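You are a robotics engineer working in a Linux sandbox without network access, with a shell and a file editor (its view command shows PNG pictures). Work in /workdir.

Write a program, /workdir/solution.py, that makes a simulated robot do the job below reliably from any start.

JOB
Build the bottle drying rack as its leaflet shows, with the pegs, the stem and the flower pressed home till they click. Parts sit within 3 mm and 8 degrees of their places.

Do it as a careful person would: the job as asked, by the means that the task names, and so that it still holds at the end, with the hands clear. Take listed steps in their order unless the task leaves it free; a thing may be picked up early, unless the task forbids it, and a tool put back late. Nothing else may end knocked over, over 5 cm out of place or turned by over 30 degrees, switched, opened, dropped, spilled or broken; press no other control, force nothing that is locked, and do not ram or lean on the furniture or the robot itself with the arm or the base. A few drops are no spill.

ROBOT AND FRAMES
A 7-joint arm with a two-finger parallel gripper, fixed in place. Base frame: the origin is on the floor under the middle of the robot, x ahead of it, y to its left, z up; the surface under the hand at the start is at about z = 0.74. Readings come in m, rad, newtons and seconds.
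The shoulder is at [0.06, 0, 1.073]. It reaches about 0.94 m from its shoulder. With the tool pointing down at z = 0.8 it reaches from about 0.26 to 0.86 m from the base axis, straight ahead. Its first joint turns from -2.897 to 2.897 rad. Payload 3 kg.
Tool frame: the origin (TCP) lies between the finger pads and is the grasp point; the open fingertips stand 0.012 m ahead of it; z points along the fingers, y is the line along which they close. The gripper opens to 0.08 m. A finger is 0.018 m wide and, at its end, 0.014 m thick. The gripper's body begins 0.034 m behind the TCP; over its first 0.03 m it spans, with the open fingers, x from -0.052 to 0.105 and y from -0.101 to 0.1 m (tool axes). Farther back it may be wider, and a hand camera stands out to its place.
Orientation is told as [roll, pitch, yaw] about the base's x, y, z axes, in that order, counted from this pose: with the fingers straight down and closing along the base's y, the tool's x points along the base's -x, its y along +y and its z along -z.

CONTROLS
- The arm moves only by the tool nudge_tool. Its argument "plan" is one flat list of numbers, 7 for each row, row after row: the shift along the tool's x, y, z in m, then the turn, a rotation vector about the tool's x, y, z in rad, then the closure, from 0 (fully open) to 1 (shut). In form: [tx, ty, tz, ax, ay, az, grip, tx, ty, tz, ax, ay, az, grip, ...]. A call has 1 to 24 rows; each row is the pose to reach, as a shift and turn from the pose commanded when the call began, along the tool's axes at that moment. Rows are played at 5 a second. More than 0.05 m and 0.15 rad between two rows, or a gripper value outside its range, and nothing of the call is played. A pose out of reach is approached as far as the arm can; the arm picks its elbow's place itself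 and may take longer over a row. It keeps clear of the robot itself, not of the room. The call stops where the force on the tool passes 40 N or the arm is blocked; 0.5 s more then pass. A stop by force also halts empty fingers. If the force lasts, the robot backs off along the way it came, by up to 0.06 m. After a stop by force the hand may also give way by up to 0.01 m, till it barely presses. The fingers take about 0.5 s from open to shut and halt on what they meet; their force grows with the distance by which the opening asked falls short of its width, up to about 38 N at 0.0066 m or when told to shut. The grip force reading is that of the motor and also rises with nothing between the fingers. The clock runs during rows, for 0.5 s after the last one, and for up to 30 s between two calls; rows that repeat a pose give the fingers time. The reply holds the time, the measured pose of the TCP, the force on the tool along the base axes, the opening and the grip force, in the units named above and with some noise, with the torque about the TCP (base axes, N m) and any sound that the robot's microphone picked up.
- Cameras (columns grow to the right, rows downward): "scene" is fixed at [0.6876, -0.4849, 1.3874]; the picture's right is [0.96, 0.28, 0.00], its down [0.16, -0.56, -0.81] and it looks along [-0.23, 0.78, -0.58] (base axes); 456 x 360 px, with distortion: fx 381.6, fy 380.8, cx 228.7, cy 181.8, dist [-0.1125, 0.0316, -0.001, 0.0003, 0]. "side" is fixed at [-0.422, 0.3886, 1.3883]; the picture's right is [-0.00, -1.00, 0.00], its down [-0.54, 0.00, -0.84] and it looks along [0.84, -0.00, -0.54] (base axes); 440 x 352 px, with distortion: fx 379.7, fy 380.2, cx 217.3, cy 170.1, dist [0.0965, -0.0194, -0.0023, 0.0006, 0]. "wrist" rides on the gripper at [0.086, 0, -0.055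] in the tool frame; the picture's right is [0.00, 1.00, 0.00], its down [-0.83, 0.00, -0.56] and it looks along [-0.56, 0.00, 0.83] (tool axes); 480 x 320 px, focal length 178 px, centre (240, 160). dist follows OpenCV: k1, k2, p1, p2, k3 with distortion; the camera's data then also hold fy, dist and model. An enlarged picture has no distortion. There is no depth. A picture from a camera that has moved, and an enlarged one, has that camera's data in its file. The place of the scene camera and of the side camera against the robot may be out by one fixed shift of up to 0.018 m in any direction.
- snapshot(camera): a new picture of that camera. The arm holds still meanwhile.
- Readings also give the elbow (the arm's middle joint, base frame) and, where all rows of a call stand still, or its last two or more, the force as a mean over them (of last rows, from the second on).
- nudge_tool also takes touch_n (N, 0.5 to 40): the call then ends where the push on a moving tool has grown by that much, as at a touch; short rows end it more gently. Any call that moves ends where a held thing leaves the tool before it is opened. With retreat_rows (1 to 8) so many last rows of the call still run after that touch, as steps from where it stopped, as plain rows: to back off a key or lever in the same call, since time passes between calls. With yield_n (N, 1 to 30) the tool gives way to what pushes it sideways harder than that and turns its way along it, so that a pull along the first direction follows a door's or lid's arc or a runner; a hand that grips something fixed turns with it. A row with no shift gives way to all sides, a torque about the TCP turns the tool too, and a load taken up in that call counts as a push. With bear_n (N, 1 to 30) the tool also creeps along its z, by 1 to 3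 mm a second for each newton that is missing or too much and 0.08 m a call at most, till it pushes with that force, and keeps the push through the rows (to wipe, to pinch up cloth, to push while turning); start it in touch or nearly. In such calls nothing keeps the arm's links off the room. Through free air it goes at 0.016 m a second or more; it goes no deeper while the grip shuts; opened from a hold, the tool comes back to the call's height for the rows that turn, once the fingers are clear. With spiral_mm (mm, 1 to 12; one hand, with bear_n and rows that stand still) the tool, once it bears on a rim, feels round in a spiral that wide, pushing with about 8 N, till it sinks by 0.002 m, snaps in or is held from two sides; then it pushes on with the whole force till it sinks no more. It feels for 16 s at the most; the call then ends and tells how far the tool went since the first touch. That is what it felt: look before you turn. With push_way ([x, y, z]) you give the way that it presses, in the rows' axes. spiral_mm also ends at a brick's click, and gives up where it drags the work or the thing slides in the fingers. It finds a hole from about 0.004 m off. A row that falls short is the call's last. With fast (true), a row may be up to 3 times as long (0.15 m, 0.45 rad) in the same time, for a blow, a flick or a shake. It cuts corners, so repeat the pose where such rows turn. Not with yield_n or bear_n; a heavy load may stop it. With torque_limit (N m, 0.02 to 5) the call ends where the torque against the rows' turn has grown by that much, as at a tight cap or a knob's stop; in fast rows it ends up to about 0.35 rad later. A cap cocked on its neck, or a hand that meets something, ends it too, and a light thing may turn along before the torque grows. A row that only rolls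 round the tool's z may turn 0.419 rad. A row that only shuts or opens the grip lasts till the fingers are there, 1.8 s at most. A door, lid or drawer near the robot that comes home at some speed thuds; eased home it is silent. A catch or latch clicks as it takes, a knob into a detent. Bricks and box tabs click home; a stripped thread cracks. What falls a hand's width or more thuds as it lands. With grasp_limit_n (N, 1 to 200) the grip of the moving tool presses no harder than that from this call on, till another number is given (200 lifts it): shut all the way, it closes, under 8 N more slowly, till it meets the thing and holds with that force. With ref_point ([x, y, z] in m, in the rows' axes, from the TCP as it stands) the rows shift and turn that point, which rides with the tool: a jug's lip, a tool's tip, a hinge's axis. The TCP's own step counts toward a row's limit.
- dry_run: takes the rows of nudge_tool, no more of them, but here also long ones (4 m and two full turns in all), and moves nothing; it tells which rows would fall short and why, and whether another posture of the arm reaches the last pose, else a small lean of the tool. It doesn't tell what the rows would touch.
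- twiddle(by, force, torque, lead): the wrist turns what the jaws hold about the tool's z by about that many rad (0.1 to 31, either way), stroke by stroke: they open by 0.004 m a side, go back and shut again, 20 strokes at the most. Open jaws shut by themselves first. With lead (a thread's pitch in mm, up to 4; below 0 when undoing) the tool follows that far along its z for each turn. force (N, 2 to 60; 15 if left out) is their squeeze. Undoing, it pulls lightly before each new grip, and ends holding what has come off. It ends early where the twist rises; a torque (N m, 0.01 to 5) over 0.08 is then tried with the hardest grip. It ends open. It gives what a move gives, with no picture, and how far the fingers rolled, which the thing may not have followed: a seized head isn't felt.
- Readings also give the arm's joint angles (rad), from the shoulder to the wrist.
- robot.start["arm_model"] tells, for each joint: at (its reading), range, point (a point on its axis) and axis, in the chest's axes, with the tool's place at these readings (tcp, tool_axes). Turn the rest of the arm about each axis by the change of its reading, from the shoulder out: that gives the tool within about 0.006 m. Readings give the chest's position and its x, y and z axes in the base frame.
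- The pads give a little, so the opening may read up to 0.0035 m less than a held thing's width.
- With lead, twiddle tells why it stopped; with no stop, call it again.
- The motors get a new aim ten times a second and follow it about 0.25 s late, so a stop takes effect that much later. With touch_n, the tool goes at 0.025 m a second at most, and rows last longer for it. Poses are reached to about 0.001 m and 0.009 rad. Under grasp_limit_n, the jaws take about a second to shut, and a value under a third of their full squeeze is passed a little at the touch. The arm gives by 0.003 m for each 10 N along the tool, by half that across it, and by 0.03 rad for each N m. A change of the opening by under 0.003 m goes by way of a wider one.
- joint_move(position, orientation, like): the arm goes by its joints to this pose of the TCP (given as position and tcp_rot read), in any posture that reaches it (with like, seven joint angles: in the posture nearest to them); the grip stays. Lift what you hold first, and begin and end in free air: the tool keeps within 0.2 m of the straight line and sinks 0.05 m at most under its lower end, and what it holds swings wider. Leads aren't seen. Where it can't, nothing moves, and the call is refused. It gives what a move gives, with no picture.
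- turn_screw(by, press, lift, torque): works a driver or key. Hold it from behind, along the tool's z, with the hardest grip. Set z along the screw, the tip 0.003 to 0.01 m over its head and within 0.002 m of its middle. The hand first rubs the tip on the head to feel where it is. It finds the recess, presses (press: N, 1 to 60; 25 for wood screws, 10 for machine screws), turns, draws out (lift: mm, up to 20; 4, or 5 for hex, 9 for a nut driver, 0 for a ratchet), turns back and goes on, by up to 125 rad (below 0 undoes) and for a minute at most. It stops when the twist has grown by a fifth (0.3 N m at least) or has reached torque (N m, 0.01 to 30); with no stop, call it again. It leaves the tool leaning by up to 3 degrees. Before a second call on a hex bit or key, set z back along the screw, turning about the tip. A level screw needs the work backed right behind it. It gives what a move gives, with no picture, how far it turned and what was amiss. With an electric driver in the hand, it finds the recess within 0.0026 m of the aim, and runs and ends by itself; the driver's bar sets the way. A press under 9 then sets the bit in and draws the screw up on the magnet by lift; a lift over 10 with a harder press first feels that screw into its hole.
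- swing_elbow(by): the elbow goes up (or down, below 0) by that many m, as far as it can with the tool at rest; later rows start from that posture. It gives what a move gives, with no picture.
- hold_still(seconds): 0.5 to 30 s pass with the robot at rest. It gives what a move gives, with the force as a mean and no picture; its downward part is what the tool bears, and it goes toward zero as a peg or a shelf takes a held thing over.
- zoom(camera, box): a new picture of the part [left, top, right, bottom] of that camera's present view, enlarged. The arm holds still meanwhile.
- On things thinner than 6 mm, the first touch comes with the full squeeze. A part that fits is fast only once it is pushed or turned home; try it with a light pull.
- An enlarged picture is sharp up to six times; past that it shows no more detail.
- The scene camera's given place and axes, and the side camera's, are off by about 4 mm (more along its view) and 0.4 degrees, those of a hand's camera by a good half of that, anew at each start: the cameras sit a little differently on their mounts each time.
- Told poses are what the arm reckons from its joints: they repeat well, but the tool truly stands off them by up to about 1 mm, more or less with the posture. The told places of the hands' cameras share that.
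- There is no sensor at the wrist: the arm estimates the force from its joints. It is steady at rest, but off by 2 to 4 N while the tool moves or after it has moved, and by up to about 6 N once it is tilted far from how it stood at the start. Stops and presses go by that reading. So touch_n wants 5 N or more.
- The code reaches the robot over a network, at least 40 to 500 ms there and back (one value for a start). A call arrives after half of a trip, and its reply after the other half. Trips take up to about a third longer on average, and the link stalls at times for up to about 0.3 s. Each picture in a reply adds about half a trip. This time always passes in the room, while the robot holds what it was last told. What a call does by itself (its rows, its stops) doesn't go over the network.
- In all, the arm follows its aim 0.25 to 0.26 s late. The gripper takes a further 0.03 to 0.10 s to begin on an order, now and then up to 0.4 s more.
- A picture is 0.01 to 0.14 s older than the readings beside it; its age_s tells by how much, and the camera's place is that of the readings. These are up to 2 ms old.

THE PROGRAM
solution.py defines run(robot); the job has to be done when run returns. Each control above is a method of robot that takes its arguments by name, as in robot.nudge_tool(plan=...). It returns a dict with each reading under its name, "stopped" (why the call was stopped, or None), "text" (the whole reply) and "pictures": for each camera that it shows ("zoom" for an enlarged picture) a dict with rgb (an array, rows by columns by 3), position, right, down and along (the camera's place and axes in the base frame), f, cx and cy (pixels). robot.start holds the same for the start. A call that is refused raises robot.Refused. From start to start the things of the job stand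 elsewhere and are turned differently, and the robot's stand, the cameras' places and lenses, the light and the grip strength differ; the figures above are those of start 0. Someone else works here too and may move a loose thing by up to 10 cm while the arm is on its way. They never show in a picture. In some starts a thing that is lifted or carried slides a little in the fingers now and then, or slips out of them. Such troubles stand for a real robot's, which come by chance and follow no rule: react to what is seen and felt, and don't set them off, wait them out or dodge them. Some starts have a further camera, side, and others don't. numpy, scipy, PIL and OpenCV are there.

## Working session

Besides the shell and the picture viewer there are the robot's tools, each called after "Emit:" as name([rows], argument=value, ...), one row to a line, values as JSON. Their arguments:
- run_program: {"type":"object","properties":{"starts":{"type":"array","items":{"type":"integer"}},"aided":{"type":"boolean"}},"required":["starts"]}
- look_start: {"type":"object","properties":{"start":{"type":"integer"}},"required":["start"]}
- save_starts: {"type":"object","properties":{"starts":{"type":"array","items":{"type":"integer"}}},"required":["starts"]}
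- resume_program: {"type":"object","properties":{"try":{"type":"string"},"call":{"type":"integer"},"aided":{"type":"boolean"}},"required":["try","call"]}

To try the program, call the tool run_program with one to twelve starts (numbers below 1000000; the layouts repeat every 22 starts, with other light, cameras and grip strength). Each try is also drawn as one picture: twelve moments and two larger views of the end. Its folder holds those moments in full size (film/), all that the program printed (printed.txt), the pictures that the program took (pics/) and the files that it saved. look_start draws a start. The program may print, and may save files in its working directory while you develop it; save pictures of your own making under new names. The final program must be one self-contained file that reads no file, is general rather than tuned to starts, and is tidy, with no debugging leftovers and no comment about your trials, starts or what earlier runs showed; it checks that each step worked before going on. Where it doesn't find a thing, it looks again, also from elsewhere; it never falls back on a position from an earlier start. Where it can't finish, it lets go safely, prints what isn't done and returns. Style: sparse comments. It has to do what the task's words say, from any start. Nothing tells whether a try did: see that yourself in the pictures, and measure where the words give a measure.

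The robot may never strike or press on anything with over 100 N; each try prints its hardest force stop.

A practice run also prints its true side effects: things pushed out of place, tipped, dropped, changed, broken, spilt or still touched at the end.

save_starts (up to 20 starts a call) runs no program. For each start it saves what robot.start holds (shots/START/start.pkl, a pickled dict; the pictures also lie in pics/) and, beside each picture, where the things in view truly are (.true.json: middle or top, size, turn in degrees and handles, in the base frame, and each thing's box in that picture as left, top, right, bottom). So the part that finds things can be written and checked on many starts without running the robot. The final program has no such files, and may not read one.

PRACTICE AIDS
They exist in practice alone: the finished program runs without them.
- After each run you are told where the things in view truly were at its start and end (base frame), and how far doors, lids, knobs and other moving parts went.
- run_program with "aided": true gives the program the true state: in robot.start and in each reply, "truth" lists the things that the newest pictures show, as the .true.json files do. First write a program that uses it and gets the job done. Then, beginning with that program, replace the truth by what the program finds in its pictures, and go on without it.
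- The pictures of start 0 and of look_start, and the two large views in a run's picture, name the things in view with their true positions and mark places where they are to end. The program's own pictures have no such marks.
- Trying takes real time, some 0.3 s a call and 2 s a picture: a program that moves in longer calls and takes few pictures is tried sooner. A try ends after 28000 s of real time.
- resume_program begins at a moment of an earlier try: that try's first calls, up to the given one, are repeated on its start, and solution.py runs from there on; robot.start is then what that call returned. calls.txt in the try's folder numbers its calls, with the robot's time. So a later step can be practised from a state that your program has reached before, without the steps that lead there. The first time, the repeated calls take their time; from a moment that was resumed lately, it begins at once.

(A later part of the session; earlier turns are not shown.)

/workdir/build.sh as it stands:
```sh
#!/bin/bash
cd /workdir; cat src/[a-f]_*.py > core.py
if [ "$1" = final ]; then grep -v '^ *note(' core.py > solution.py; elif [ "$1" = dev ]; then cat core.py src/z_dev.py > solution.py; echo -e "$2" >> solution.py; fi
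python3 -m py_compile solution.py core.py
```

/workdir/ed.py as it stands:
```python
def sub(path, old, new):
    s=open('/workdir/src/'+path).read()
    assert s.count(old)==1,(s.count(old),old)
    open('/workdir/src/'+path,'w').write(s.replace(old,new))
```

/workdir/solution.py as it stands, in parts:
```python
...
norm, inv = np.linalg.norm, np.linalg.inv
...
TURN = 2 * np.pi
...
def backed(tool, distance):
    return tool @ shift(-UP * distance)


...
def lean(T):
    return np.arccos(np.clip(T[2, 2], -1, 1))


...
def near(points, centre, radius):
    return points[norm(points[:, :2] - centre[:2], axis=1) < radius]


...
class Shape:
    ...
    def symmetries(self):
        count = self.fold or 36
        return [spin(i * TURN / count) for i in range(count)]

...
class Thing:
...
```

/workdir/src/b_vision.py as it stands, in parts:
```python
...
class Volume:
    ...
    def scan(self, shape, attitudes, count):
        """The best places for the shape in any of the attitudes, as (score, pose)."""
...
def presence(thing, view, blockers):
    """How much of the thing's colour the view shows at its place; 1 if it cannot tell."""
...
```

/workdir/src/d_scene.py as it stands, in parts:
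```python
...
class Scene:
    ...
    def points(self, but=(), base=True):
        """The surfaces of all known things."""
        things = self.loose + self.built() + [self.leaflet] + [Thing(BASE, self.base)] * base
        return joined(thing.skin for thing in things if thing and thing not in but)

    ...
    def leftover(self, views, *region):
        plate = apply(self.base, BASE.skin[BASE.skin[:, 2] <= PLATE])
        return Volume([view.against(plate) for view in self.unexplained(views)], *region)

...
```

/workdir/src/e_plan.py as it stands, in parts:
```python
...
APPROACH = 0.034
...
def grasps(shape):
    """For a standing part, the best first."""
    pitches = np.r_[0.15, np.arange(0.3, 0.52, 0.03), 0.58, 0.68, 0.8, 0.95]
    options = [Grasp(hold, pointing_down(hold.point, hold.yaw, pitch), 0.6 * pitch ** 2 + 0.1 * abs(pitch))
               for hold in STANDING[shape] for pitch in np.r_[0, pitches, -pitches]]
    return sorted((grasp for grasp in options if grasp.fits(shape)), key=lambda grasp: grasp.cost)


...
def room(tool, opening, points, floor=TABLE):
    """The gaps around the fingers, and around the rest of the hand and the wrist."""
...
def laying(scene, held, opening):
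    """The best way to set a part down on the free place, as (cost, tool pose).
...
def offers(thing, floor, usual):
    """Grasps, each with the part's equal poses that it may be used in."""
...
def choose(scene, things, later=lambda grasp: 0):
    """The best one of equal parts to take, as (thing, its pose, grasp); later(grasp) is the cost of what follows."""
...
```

View /workdir/runs/032_start95/film.png

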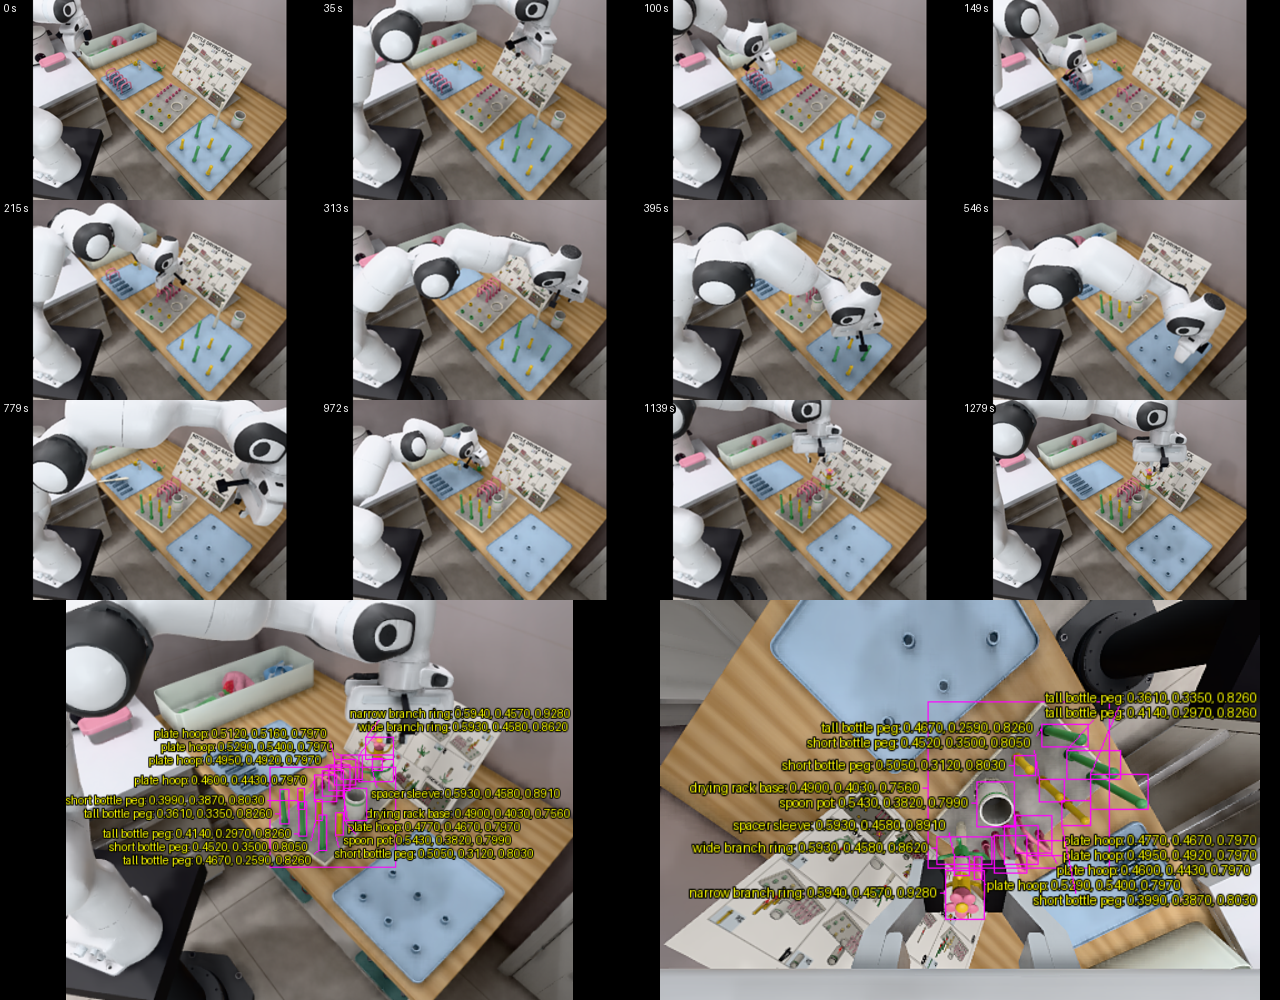

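```bash
cd /workdir && grep -n 'short peg at' runs/032_start95/detail.txt | cut -c1-120; awk '/STATE pick short/{f=1} /STATE pick tall/{f=0} f' runs/032_start95/detail.txt | grep -v 'fit[0-9]' | cut -c1-220; echo; awk '/STATE pick stem/{f=1} /STATE pick wide/{f=0} f' runs/032_start95/detail.txt | sed 's/; the commanded pose now lies on the row.s line, as far along as t[a-z]*//' | grep -v 'fit.*reach 0.0[12]' | cut -c1-200 | tail -120
```

```text
99:#169 short peg at [0.5721 0.1377 0.7451] lean 1 wrist -1.23 tilt 0.16 stretch 0.419 room [0.0509 0.0284] grasp [0.   
113:#187 short peg at [0.7005 0.1504 0.7451] lean 2 wrist 0.72 tilt 0.03 stretch 0.567 room [0.0488 0.0207] grasp [0.   
126:#206 short peg at [0.6842 0.0232 0.7445] lean 0 wrist -1.00 tilt 0.00 stretch 0.539 room [0.0496 0.0187] grasp [0.  
#169 STATE pick short peg
#169 short peg at [0.5721 0.1377 0.7451] lean 1 wrist -1.23 tilt 0.16 stretch 0.419 room [0.0509 0.0284] grasp [0.    0.    0.065] 0.03 later 0.00 1.4s
#177 STATE install short peg
#183      t=375.4 nudge_tool stopped in row 9: touch; the commanded pose now lies on the row's line, as far along as th | heard None [0.3985, 0.3874, 0.8277] [0.3, 0.0, -0.4] 0.0117
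#183    entered 0.0026 of 0.012 False [0.3, 0.0, -0.4]
#184      t=377.2 nudge_tool  | heard snap [0.3989, 0.3882, 0.8246] [-2.0, -1.5, 11.6] 0.0117
#184    pressed -0.0005 True [-2.0, -1.5, 11.6]
#187 STATE pick short peg
#187 short peg at [0.7005 0.1504 0.7451] lean 2 wrist 0.72 tilt 0.03 stretch 0.567 room [0.0488 0.0207] grasp [0.    0.    0.065] 0.00 later 0.06 1.9s
#196 STATE install short peg
#203      t=418.1 nudge_tool stopped in row 10: touch; the commanded pose now lies on the row's line, as far along as t | heard snap [0.4523, 0.3501, 0.8272] [-0.2, 1.5, -4.9] 0.0117
#203    entered 0.0023 of 0.012 True [-0.2, 1.5, -4.9]
#204    after 0.0021 [-1.3, 0.3, 4.2]
#206 STATE pick short peg
#206 short peg at [0.6842 0.0232 0.7445] lean 0 wrist -1.00 tilt 0.00 stretch 0.539 room [0.0496 0.0187] grasp [0.    0.    0.065] 0.00 later 0.07 2.9s
#214 STATE install short peg
#221      t=455.7 nudge_tool stopped in row 9: touch; the commanded pose now lies on the row's line, as far along as th | heard None [0.5051, 0.3128, 0.8313] [0.2, 0.6, 0.6] 0.0117
#221    entered 0.0047 of 0.012 False [0.2, 0.6, 0.6]
#222      t=457.7 nudge_tool  | heard snap [0.5055, 0.3131, 0.8273] [-4.5, -1.1, 13.6] 0.0117
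#222    pressed 0.0007 True [-4.5, -1.1, 13.6]

#280 STATE pick stem
#280 stem at [0.7357 0.2716 0.745 ] lean 0 wrist -0.82 tilt 0.01 stretch 0.640 room [1.     0.2096] grasp [0.    0.    0.174] 0.00 later 0.00 0.2s
#282      fit104 stem q 0.73 reach 0.003 d(tool) [ 1.  -1.7 -0.4] mm rot [ 0.1  0.  -0. ] deg z 0.7454
#284      fit105 stem q 0.73 reach 0.003 d(tool) [ 1.6 -0.1 -1.1] mm rot [-0.  0. -0.] deg z 0.7465
#284      fit106 stem q 0.73 reach 0.003 d(tool) [ 0.1 -0.  -0.2] mm rot [ 0. -0.  0.] deg z 0.7467
#288 STATE install stem
#289      t=584.0 nudge_tool stopped in row 10: the held thing left the tool; the commanded pose is now the measured on | heard None [0.5914, 0.4579, 0.9864] [-0.9, -0.4, 1.3] 0.0
#289 stem: stopped in row 10: the held thing left the tool; the commanded pose is now the measured one
#289 STATE regroup stem
#317      fit124 stem q 0.71 reach 0.003 d(tool) [-0. -0.  0.] mm rot [-0. -0. -0.] deg z 0.7650
#317      fit125 stem q 0.44 reach 0.003 d(tool) [-0.3  0.3 -0.2] mm rot [0.2 0.4 0.2] deg z 0.7691
#317      fit126 stem q 0.44 reach 0.007 d(tool) [-0.3  0.3 -0.2] mm rot [0.2 0.4 0.2] deg z 0.7692
#317      fit127 stem q 0.44 reach 0.003 d(tool) [-0.  0. -0.] mm rot [ 0.  0. -0.] deg z 0.7692
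#317      fit129 stem q 0.70 reach 0.003 d(tool) [ 0.   0.  -0.1] mm rot [0. 0. 0.] deg z 0.7651
#317      fit130 stem q 0.45 reach 0.003 d(tool) [ 0.1 -0.1  0.1] mm rot [0.1 0.2 0.1] deg z 0.7704
#317      fit131 stem q 0.45 reach 0.007 d(tool) [ 0.1 -0.1  0. ] mm rot [0.1 0.2 0.1] deg z 0.7704
#317      fit132 stem q 0.45 reach 0.003 d(tool) [-0.  0.  0.] mm rot [-0. -0.  0.] deg z 0.7704
#317      fit134 stem q 0.45 reach 0.003 d(tool) [-0.1  0.   0. ] mm rot [-0.  -0.1 -0. ] deg z 0.7705
#317      fit136 stem q 0.45 reach 0.003 d(tool) [-0.  -0.   0.1] mm rot [-0. -0. -0.] deg z 0.7703
#317      fit152 stem q 0.57 reach 0.003 d(tool) [-0.  -0.1  0.2] mm rot [0.  0.1 0. ] deg z 0.7760
#317      fit153 stem q 0.56 reach 0.007 d(tool) [-0.1 -0.2  0.4] mm rot [0.1 0.2 0.1] deg z 0.7755
#317      fit154 stem q 0.57 reach 0.003 d(tool) [0.  0.  0.1] mm rot [ 0.   0.  -0.1] deg z 0.7753
#317      fit156 stem q 0.57 reach 0.003 d(tool) [ 0. -0.  0.] mm rot [-0.1 -0.1 -0. ] deg z 0.7731
#317      fit158 stem q 0.57 reach 0.003 d(tool) [ 0.1  0.1 -0.3] mm rot [-0.1 -0.2 -0.1] deg z 0.7726
#317      fit159 stem q 0.56 reach 0.003 d(tool) [-1.9  0.6 -0. ] mm rot [-0.5 -0.9 -0.2] deg z 0.7668
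#317      fit160 stem q 0.57 reach 0.007 d(tool) [-1.3  1.  -1.4] mm rot [-1.2 -2.6 -1. ] deg z 0.7714
#317      fit161 stem q 0.58 reach 0.003 d(tool) [ 0.1  0.1 -0.4] mm rot [-0.1 -0.2 -0.1] deg z 0.7721
#317      fit163 stem q 0.57 reach 0.003 d(tool) [0. 0. 0.] mm rot [-0.  -0.  -0.1] deg z 0.7717
#317      fit165 stem q 0.56 reach 0.003 d(tool) [ 0.2 -0.1 -0.1] mm rot [-0.3 -0.6 -0.2] deg z 0.7692
#317      fit166 stem q 0.46 reach 0.003 d(tool) [ 0.1 -0.  -0. ] mm rot [0. 0. 0.] deg z 0.7758
#317      fit167 stem q 0.46 reach 0.007 d(tool) [ 0.  0. -0.] mm rot [-0.  -0.1 -0. ] deg z 0.7760
#317      fit168 stem q 0.45 reach 0.003 d(tool) [ 0.  -0.   0.1] mm rot [0. 0. 0.] deg z 0.7758
#317      fit170 stem q 0.45 reach 0.003 d(tool) [ 0.   0.  -0.1] mm rot [-0. -0. -0.] deg z 0.7721
#317      fit172 stem q 0.45 reach 0.003 d(tool) [ 0. -0.  0.] mm rot [-0. -0. -0.] deg z 0.7722
#317    examined stem [0.6173 0.3788 0.768 ] 0.71 (array([0.6288, 0.3608, 0.765 ]), 87)
#317 STATE pick stem
#317 stem at [0.6288 0.3608 0.765 ] lean 87 wrist -2.44 tilt 0.60 stretch 0.600 room [0.005  0.0196] grasp [0.    0.    0.016] 0.25 later 0.46 15.5s
#320      fit173 stem q 0.79 reach 0.003 d(tool) [-0.8 -0.8 -0.9] mm rot [-0.  -0.6  0. ] deg z 0.7652
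#322      fit174 stem q 0.76 reach 0.003 d(tool) [-0.2 -0.5 -0.2] mm rot [-0.1  0.6  0.1] deg z 0.7653
#322      fit175 stem q 0.76 reach 0.003 d(tool) [0.1 0.3 0. ] mm rot [ 0.  -0.5 -0.1] deg z 0.7653
#333      t=719.6 nudge_tool stopped in row 16: touch | heard None [0.2175, 0.5996, 0.7665] [0.5, -0.2, 1.0] 0.0179
#335 stem: a stem had to be laid down elsewhere
#335 STATE regroup stem
#365      fit193 stem q 0.73 reach 0.003 d(tool) [-0.  0.  0.] mm rot [0. 0. 0.] deg z 0.7687
#365      fit194 stem q 0.73 reach 0.003 d(tool) [-0.  0. -0.] mm rot [0. 0. 0.] deg z 0.7686
#365      fit195 stem q 0.72 reach 0.003 d(tool) [ 0.9  1.1 -2.3] mm rot [-4.1 -2.5 -2.7] deg z 0.7687
#365      fit211 stem q 0.44 reach 0.003 d(tool) [ 0.1  0.  -0.1] mm rot [0.2 0.1 0.1] deg z 0.7623
#365      fit212 stem q 0.44 reach 0.007 d(tool) [ 0.1  0.1 -0.1] mm rot [0.1 0.1 0.1] deg z 0.7624
#365      fit213 stem q 0.44 reach 0.003 d(tool) [-0. -0.  0.] mm rot [ 0.  0. -0.] deg z 0.7623
#365      fit215 stem q 0.44 reach 0.003 d(tool) [ 0.1  0.1 -0.3] mm rot [0.5 0.3 0.2] deg z 0.7623
#365      fit217 stem q 0.44 reach 0.003 d(tool) [ 0.2  0.1 -0.4] mm rot [0.7 0.4 0.4] deg z 0.7624
#365      fit218 stem q 0.41 reach 0.003 d(tool) [ 0.   0.  -0.1] mm rot [-0.1 -0.  -0. ] deg z 0.7540
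#365      fit219 stem q 0.41 reach 0.007 d(tool) [-0.   0.   0.1] mm rot [ 0.  0. -0.] deg z 0.7537
#365      fit220 stem q 0.41 reach 0.003 d(tool) [ 0. -0. -0.] mm rot [0. 0. 0.] deg z 0.7537
#365      fit222 stem q 0.41 reach 0.003 d(tool) [ 0.   0.  -0.1] mm rot [-0.1 -0.1 -0. ] deg z 0.7540
#365      fit224 stem q 0.41 reach 0.003 d(tool) [ 0. -0. -0.] mm rot [-0.1 -0.1 -0. ] deg z 0.7541
#365      fit225 stem q 0.34 reach 0.003 d(tool) [ 0.1 -0.  -0.2] mm rot [ 0.  0. -0.] deg z 0.7583
#365      fit226 stem q 0.34 reach 0.007 d(tool) [ 0. -0. -0.] mm rot [ 0.  0. -0.] deg z 0.7581
#365      fit227 stem q 0.34 reach 0.003 d(tool) [ 0.1 -0.  -0.1] mm rot [-0. -0.  0.] deg z 0.7583
#365      fit229 stem q 0.34 reach 0.003 d(tool) [ 0.1  0.  -0.2] mm rot [ 0.1  0.  -0. ] deg z 0.7583
#365      fit231 stem q 0.35 reach 0.003 d(tool) [ 0. -0. -0.] mm rot [0. 0. 0.] deg z 0.7562
#365    examined stem [0.1658 0.5853 0.764 ] 0.73 (array([0.2306, 0.5986, 0.7686]), 93)
#365 STATE pick stem
#365 stem at [0.2306 0.5986 0.7686] lean 93 wrist 0.98 tilt 0.60 stretch 0.480 room [1.     0.0334] grasp [0.    0.    0.182] 0.14 later 0.28 20.5s
#367      fit232 stem q 0.77 reach 0.003 d(tool) [-0.7  0.8  0.4] mm rot [-0.1 -0.3  0.1] deg z 0.7679
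#369      fit233 stem q 0.82 reach 0.003 d(tool) [-0.1 -0.7 -0.4] mm rot [ 0.1  0.3 -0.1] deg z 0.7682
#369      fit234 stem q 0.77 reach 0.003 d(tool) [-0.   0.6  0.2] mm rot [-0.1 -0.1  0.2] deg z 0.7680
#371      t=838.9 nudge_tool stopped in row 9: touch | heard None [0.0514, 0.5611, 0.7717] [-1.6, 1.0, -1.4] 0.0218
#373 STATE install stem
#376      fit235 base q 0.00 reach 0.004 d(tool) [-0. -0.  0.] mm rot [-0. -0. -0.] deg z 0.7396
#376      fit236 stem q 0.62 reach 0.003 d(tool) [0.2 1.4 0.1] mm rot [ 0.  1. -0.] deg z 0.8130
#378      fit237 base q 0.68 reach 0.002 d(tool) [ 0.1  0.1 -0.2] mm rot [-0.  0. -0.] deg z 0.7396
#378      fit238 stem q 0.71 reach 0.003 d(tool) [ 1.  -0.  -0.4] mm rot [ 0.1  1.2 -0.2] deg z 0.7839
#380      t=857.9 nudge_tool stopped in row 5: touch | heard None [0.5953, 0.448, 0.9568] [0.3, 0.4, 0.9] 0.0109
#380    entered 0.0134 of 0.012 False [0.3, 0.4, 0.9]
#381    spiral 0.012 False
#384      fit239 base q 0.72 reach 0.002 d(tool) [ 0.1 -0.1 -0.1] mm rot [0. 0. 0.] deg z 0.7396
#384      fit240 stem q 0.66 reach 0.003 d(tool) [-1.   0.  -0.4] mm rot [-0.2 -0.4  0.2] deg z 0.7839
#386      t=881.8 nudge_tool stopped in row 6: touch | heard None [0.5958, 0.448, 0.9552] [-1.1, 0.8, -0.4] 0.0105
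#386    entered 0.0115 of 0.012 False [-1.1, 0.8, -0.4]
#387    spiral 0.0099 False
#390      fit241 base q 0.76 reach 0.002 d(tool) [ 0.1 -0.  -0.1] mm rot [-0.  0. -0.] deg z 0.7396
#390      fit242 stem q 0.66 reach 0.003 d(tool) [-0.4  0.3 -0.2] mm rot [ 0. -0. -0.] deg z 0.7832
#392      t=905.5 nudge_tool stopped in row 5: touch | heard None [0.5972, 0.4461, 0.9539] [0.2, 0.6, 0.4] 0.0105
#392    entered 0.0111 of 0.012 False [0.2, 0.6, 0.4]
#393    spiral 0.0093 False
#396      fit243 base q 0.77 reach 0.002 d(tool) [ 0.1  0.  -0.2] mm rot [-0.  0. -0.] deg z 0.7396
#396      fit244 stem q 0.70 reach 0.003 d(tool) [-1.2  0.4 -0.5] mm rot [-0.1 -0.4  0.2] deg z 0.7842
#398      t=929.2 nudge_tool stopped in row 6: touch | heard None [0.5967, 0.4494, 0.9521] [-1.5, 1.7, 1.0] 0.0105
#398    entered 0.0114 of 0.012 False [-1.5, 1.7, 1.0]
#399    spiral 0.0096 False
#402      fit245 base q 0.66 reach 0.002 d(tool) [ 0.1 -0.4 -0.1] mm rot [0. 0. 0.] deg z 0.7396
#402      fit246 stem q 0.67 reach 0.003 d(tool) [-1.2 -0.8 -0.7] mm rot [-0.1 -0.   0.1] deg z 0.7830
#404      t=954.0 nudge_tool stopped in row 10: touch | heard snap [0.5964, 0.4461, 0.9387] [-1.4, 4.0, 0.2] 0.0105
#404    entered -0.0001 of 0.012 True [-1.4, 4.0, 0.2]
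#405      t=956.1 nudge_tool stopped in row 5: touch | heard None [0.5963, 0.4461, 0.9386] [0.4, 5.5, 0.0] 0.0105
#405    after -0.0001 [0.4, 5.5, 0.0]
```

```bash
cd /workdir && cp -r src old/src_032 && ./build.sh final && awk 'length>120{print FILENAME": "FNR": "length": "$0}' src/[a-f]_*.py | grep -v 'note('; python3 -m pyflakes solution.py 2>&1 | head; wc solution.py; grep -n 'note\|open(' solution.py
```

```text
src/b_vision.py: 95: 121:         before, clear = (cv2.warpPerspective(image, H, self.clear.shape[::-1]) for image in (earlier.rgb, earlier.clear))
src/d_scene.py: 160: 122:                 if not changes or any(norm(thing.middle - old.middle) < 0.008 and lean(old.pose) < 0.2 for old in former):
src/d_scene.py: 222: 122:         plain, fresh = (self.leftover(views, whole.centre, whole.size, whole.allowed) for views in (whole.views, changes))
src/d_scene.py: 223: 121:         places = plain.scan(shape, shape.attitudes((0.1, 0.8, TURN / 4, TURN / 2), np.arange(0, TURN, 0.26), [0.008]), 8)
src/d_scene.py: 265: 127:             if close and not len(near(self.queried, thing.middle, 0.01)) and presence(thing, view, self.points([thing])) < 0.3:
src/e_plan.py: 146: 124:         gaps = [room(T, opening, self.points, self.floor) for T in [tool, backed(tool, APPROACH)][:1 + (norm(tilt) > 0.35)]]
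src/e_plan.py: 224: 122:     return [(grasp, upright @ np.array(thing.shape.symmetries())) for grasp in grasps(thing.shape) if lean(upright) < 0.5]
src/e_plan.py: 233: 125:         options = [(*offer, thing, site) for thing, site in zip(things, sites) for offer in offers(thing, site.floor, usual)]
src/e_plan.py: 259: 124:         choice = choose(scene, [thing], lambda grasp: laying(scene, Thing(thing.shape, inv(grasp.local)), grasp.opening)[0])
python3.13: No module named pyflakes
 1842 10331 86293 solution.py
```

```bash
cd /workdir && cat > /tmp/e2.py <<'EOF'
from ed import sub
sub('b_vision.py', '''        before, clear = (cv2.warpPerspective(image, H, self.clear.shape[::-1]) for image in (earlier.rgb, earlier.clear))
''', '''        size = self.clear.shape[::-1]
        before, clear = (cv2.warpPerspective(image, H, size) for image in (earlier.rgb, earlier.clear))
''')
sub('d_scene.py', '''                if not changes or any(norm(thing.middle - old.middle) < 0.008 and lean(old.pose) < 0.2 for old in former):
''', '''                stayed = any(norm(thing.middle - old.middle) < 0.008 and lean(old.pose) < 0.2 for old in former)
                if stayed or not changes:
''')
sub('d_scene.py', '''        plain, fresh = (self.leftover(views, whole.centre, whole.size, whole.allowed) for views in (whole.views, changes))
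        places = plain.scan(shape, shape.attitudes((0.1, 0.8, TURN / 4, TURN / 2), np.arange(0, TURN, 0.26), [0.008]), 8)
''', '''        region = whole.centre, whole.size, whole.allowed
        plain, fresh = (self.leftover(views, *region) for views in (whole.views, changes))
        attitudes = shape.attitudes((0.1, 0.8, TURN / 4, TURN / 2), np.arange(0, TURN, 0.26), [0.008])
        places = plain.scan(shape, attitudes, 8)
''')
sub('d_scene.py', '''            if close and not len(near(self.queried, thing.middle, 0.01)) and presence(thing, view, self.points([thing])) < 0.3:
''', '''            queried = len(near(self.queried, thing.middle, 0.01))
            if close and not queried and presence(thing, view, self.points([thing])) < 0.3:
''')
sub('e_plan.py', '''        gaps = [room(T, opening, self.points, self.floor) for T in [tool, backed(tool, APPROACH)][:1 + (norm(tilt) > 0.35)]]
        gap = (np.array(gaps) * [2.5, 1]).min()
''', '''        stops = [tool, backed(tool, APPROACH)] if norm(tilt) > 0.35 else [tool]
        gap = (np.array([room(T, opening, self.points, self.floor) for T in stops]) * [2.5, 1]).min()
''')
sub('e_plan.py', '''    return [(grasp, upright @ np.array(thing.shape.symmetries())) for grasp in grasps(thing.shape) if lean(upright) < 0.5]
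''', '''    turns = upright @ np.array(thing.shape.symmetries())
    return [(grasp, turns) for grasp in grasps(thing.shape) if lean(upright) < 0.5]
''')
sub('e_plan.py', '''        options = [(*offer, thing, site) for thing, site in zip(things, sites) for offer in offers(thing, site.floor, usual)]
''', '''        options = [(*offer, thing, site)
                   for thing, site in zip(things, sites) for offer in offers(thing, site.floor, usual)]
''')
sub('e_plan.py', '''        choice = choose(scene, [thing], lambda grasp: laying(scene, Thing(thing.shape, inv(grasp.local)), grasp.opening)[0])
''', '''        choice = choose(scene, [thing],
                        lambda grasp: laying(scene, Thing(thing.shape, inv(grasp.local)), grasp.opening)[0])
''')
EOF
python3 /tmp/e2.py && ./build.sh final && awk 'length>120' solution.py
```

```text
(no output)
```

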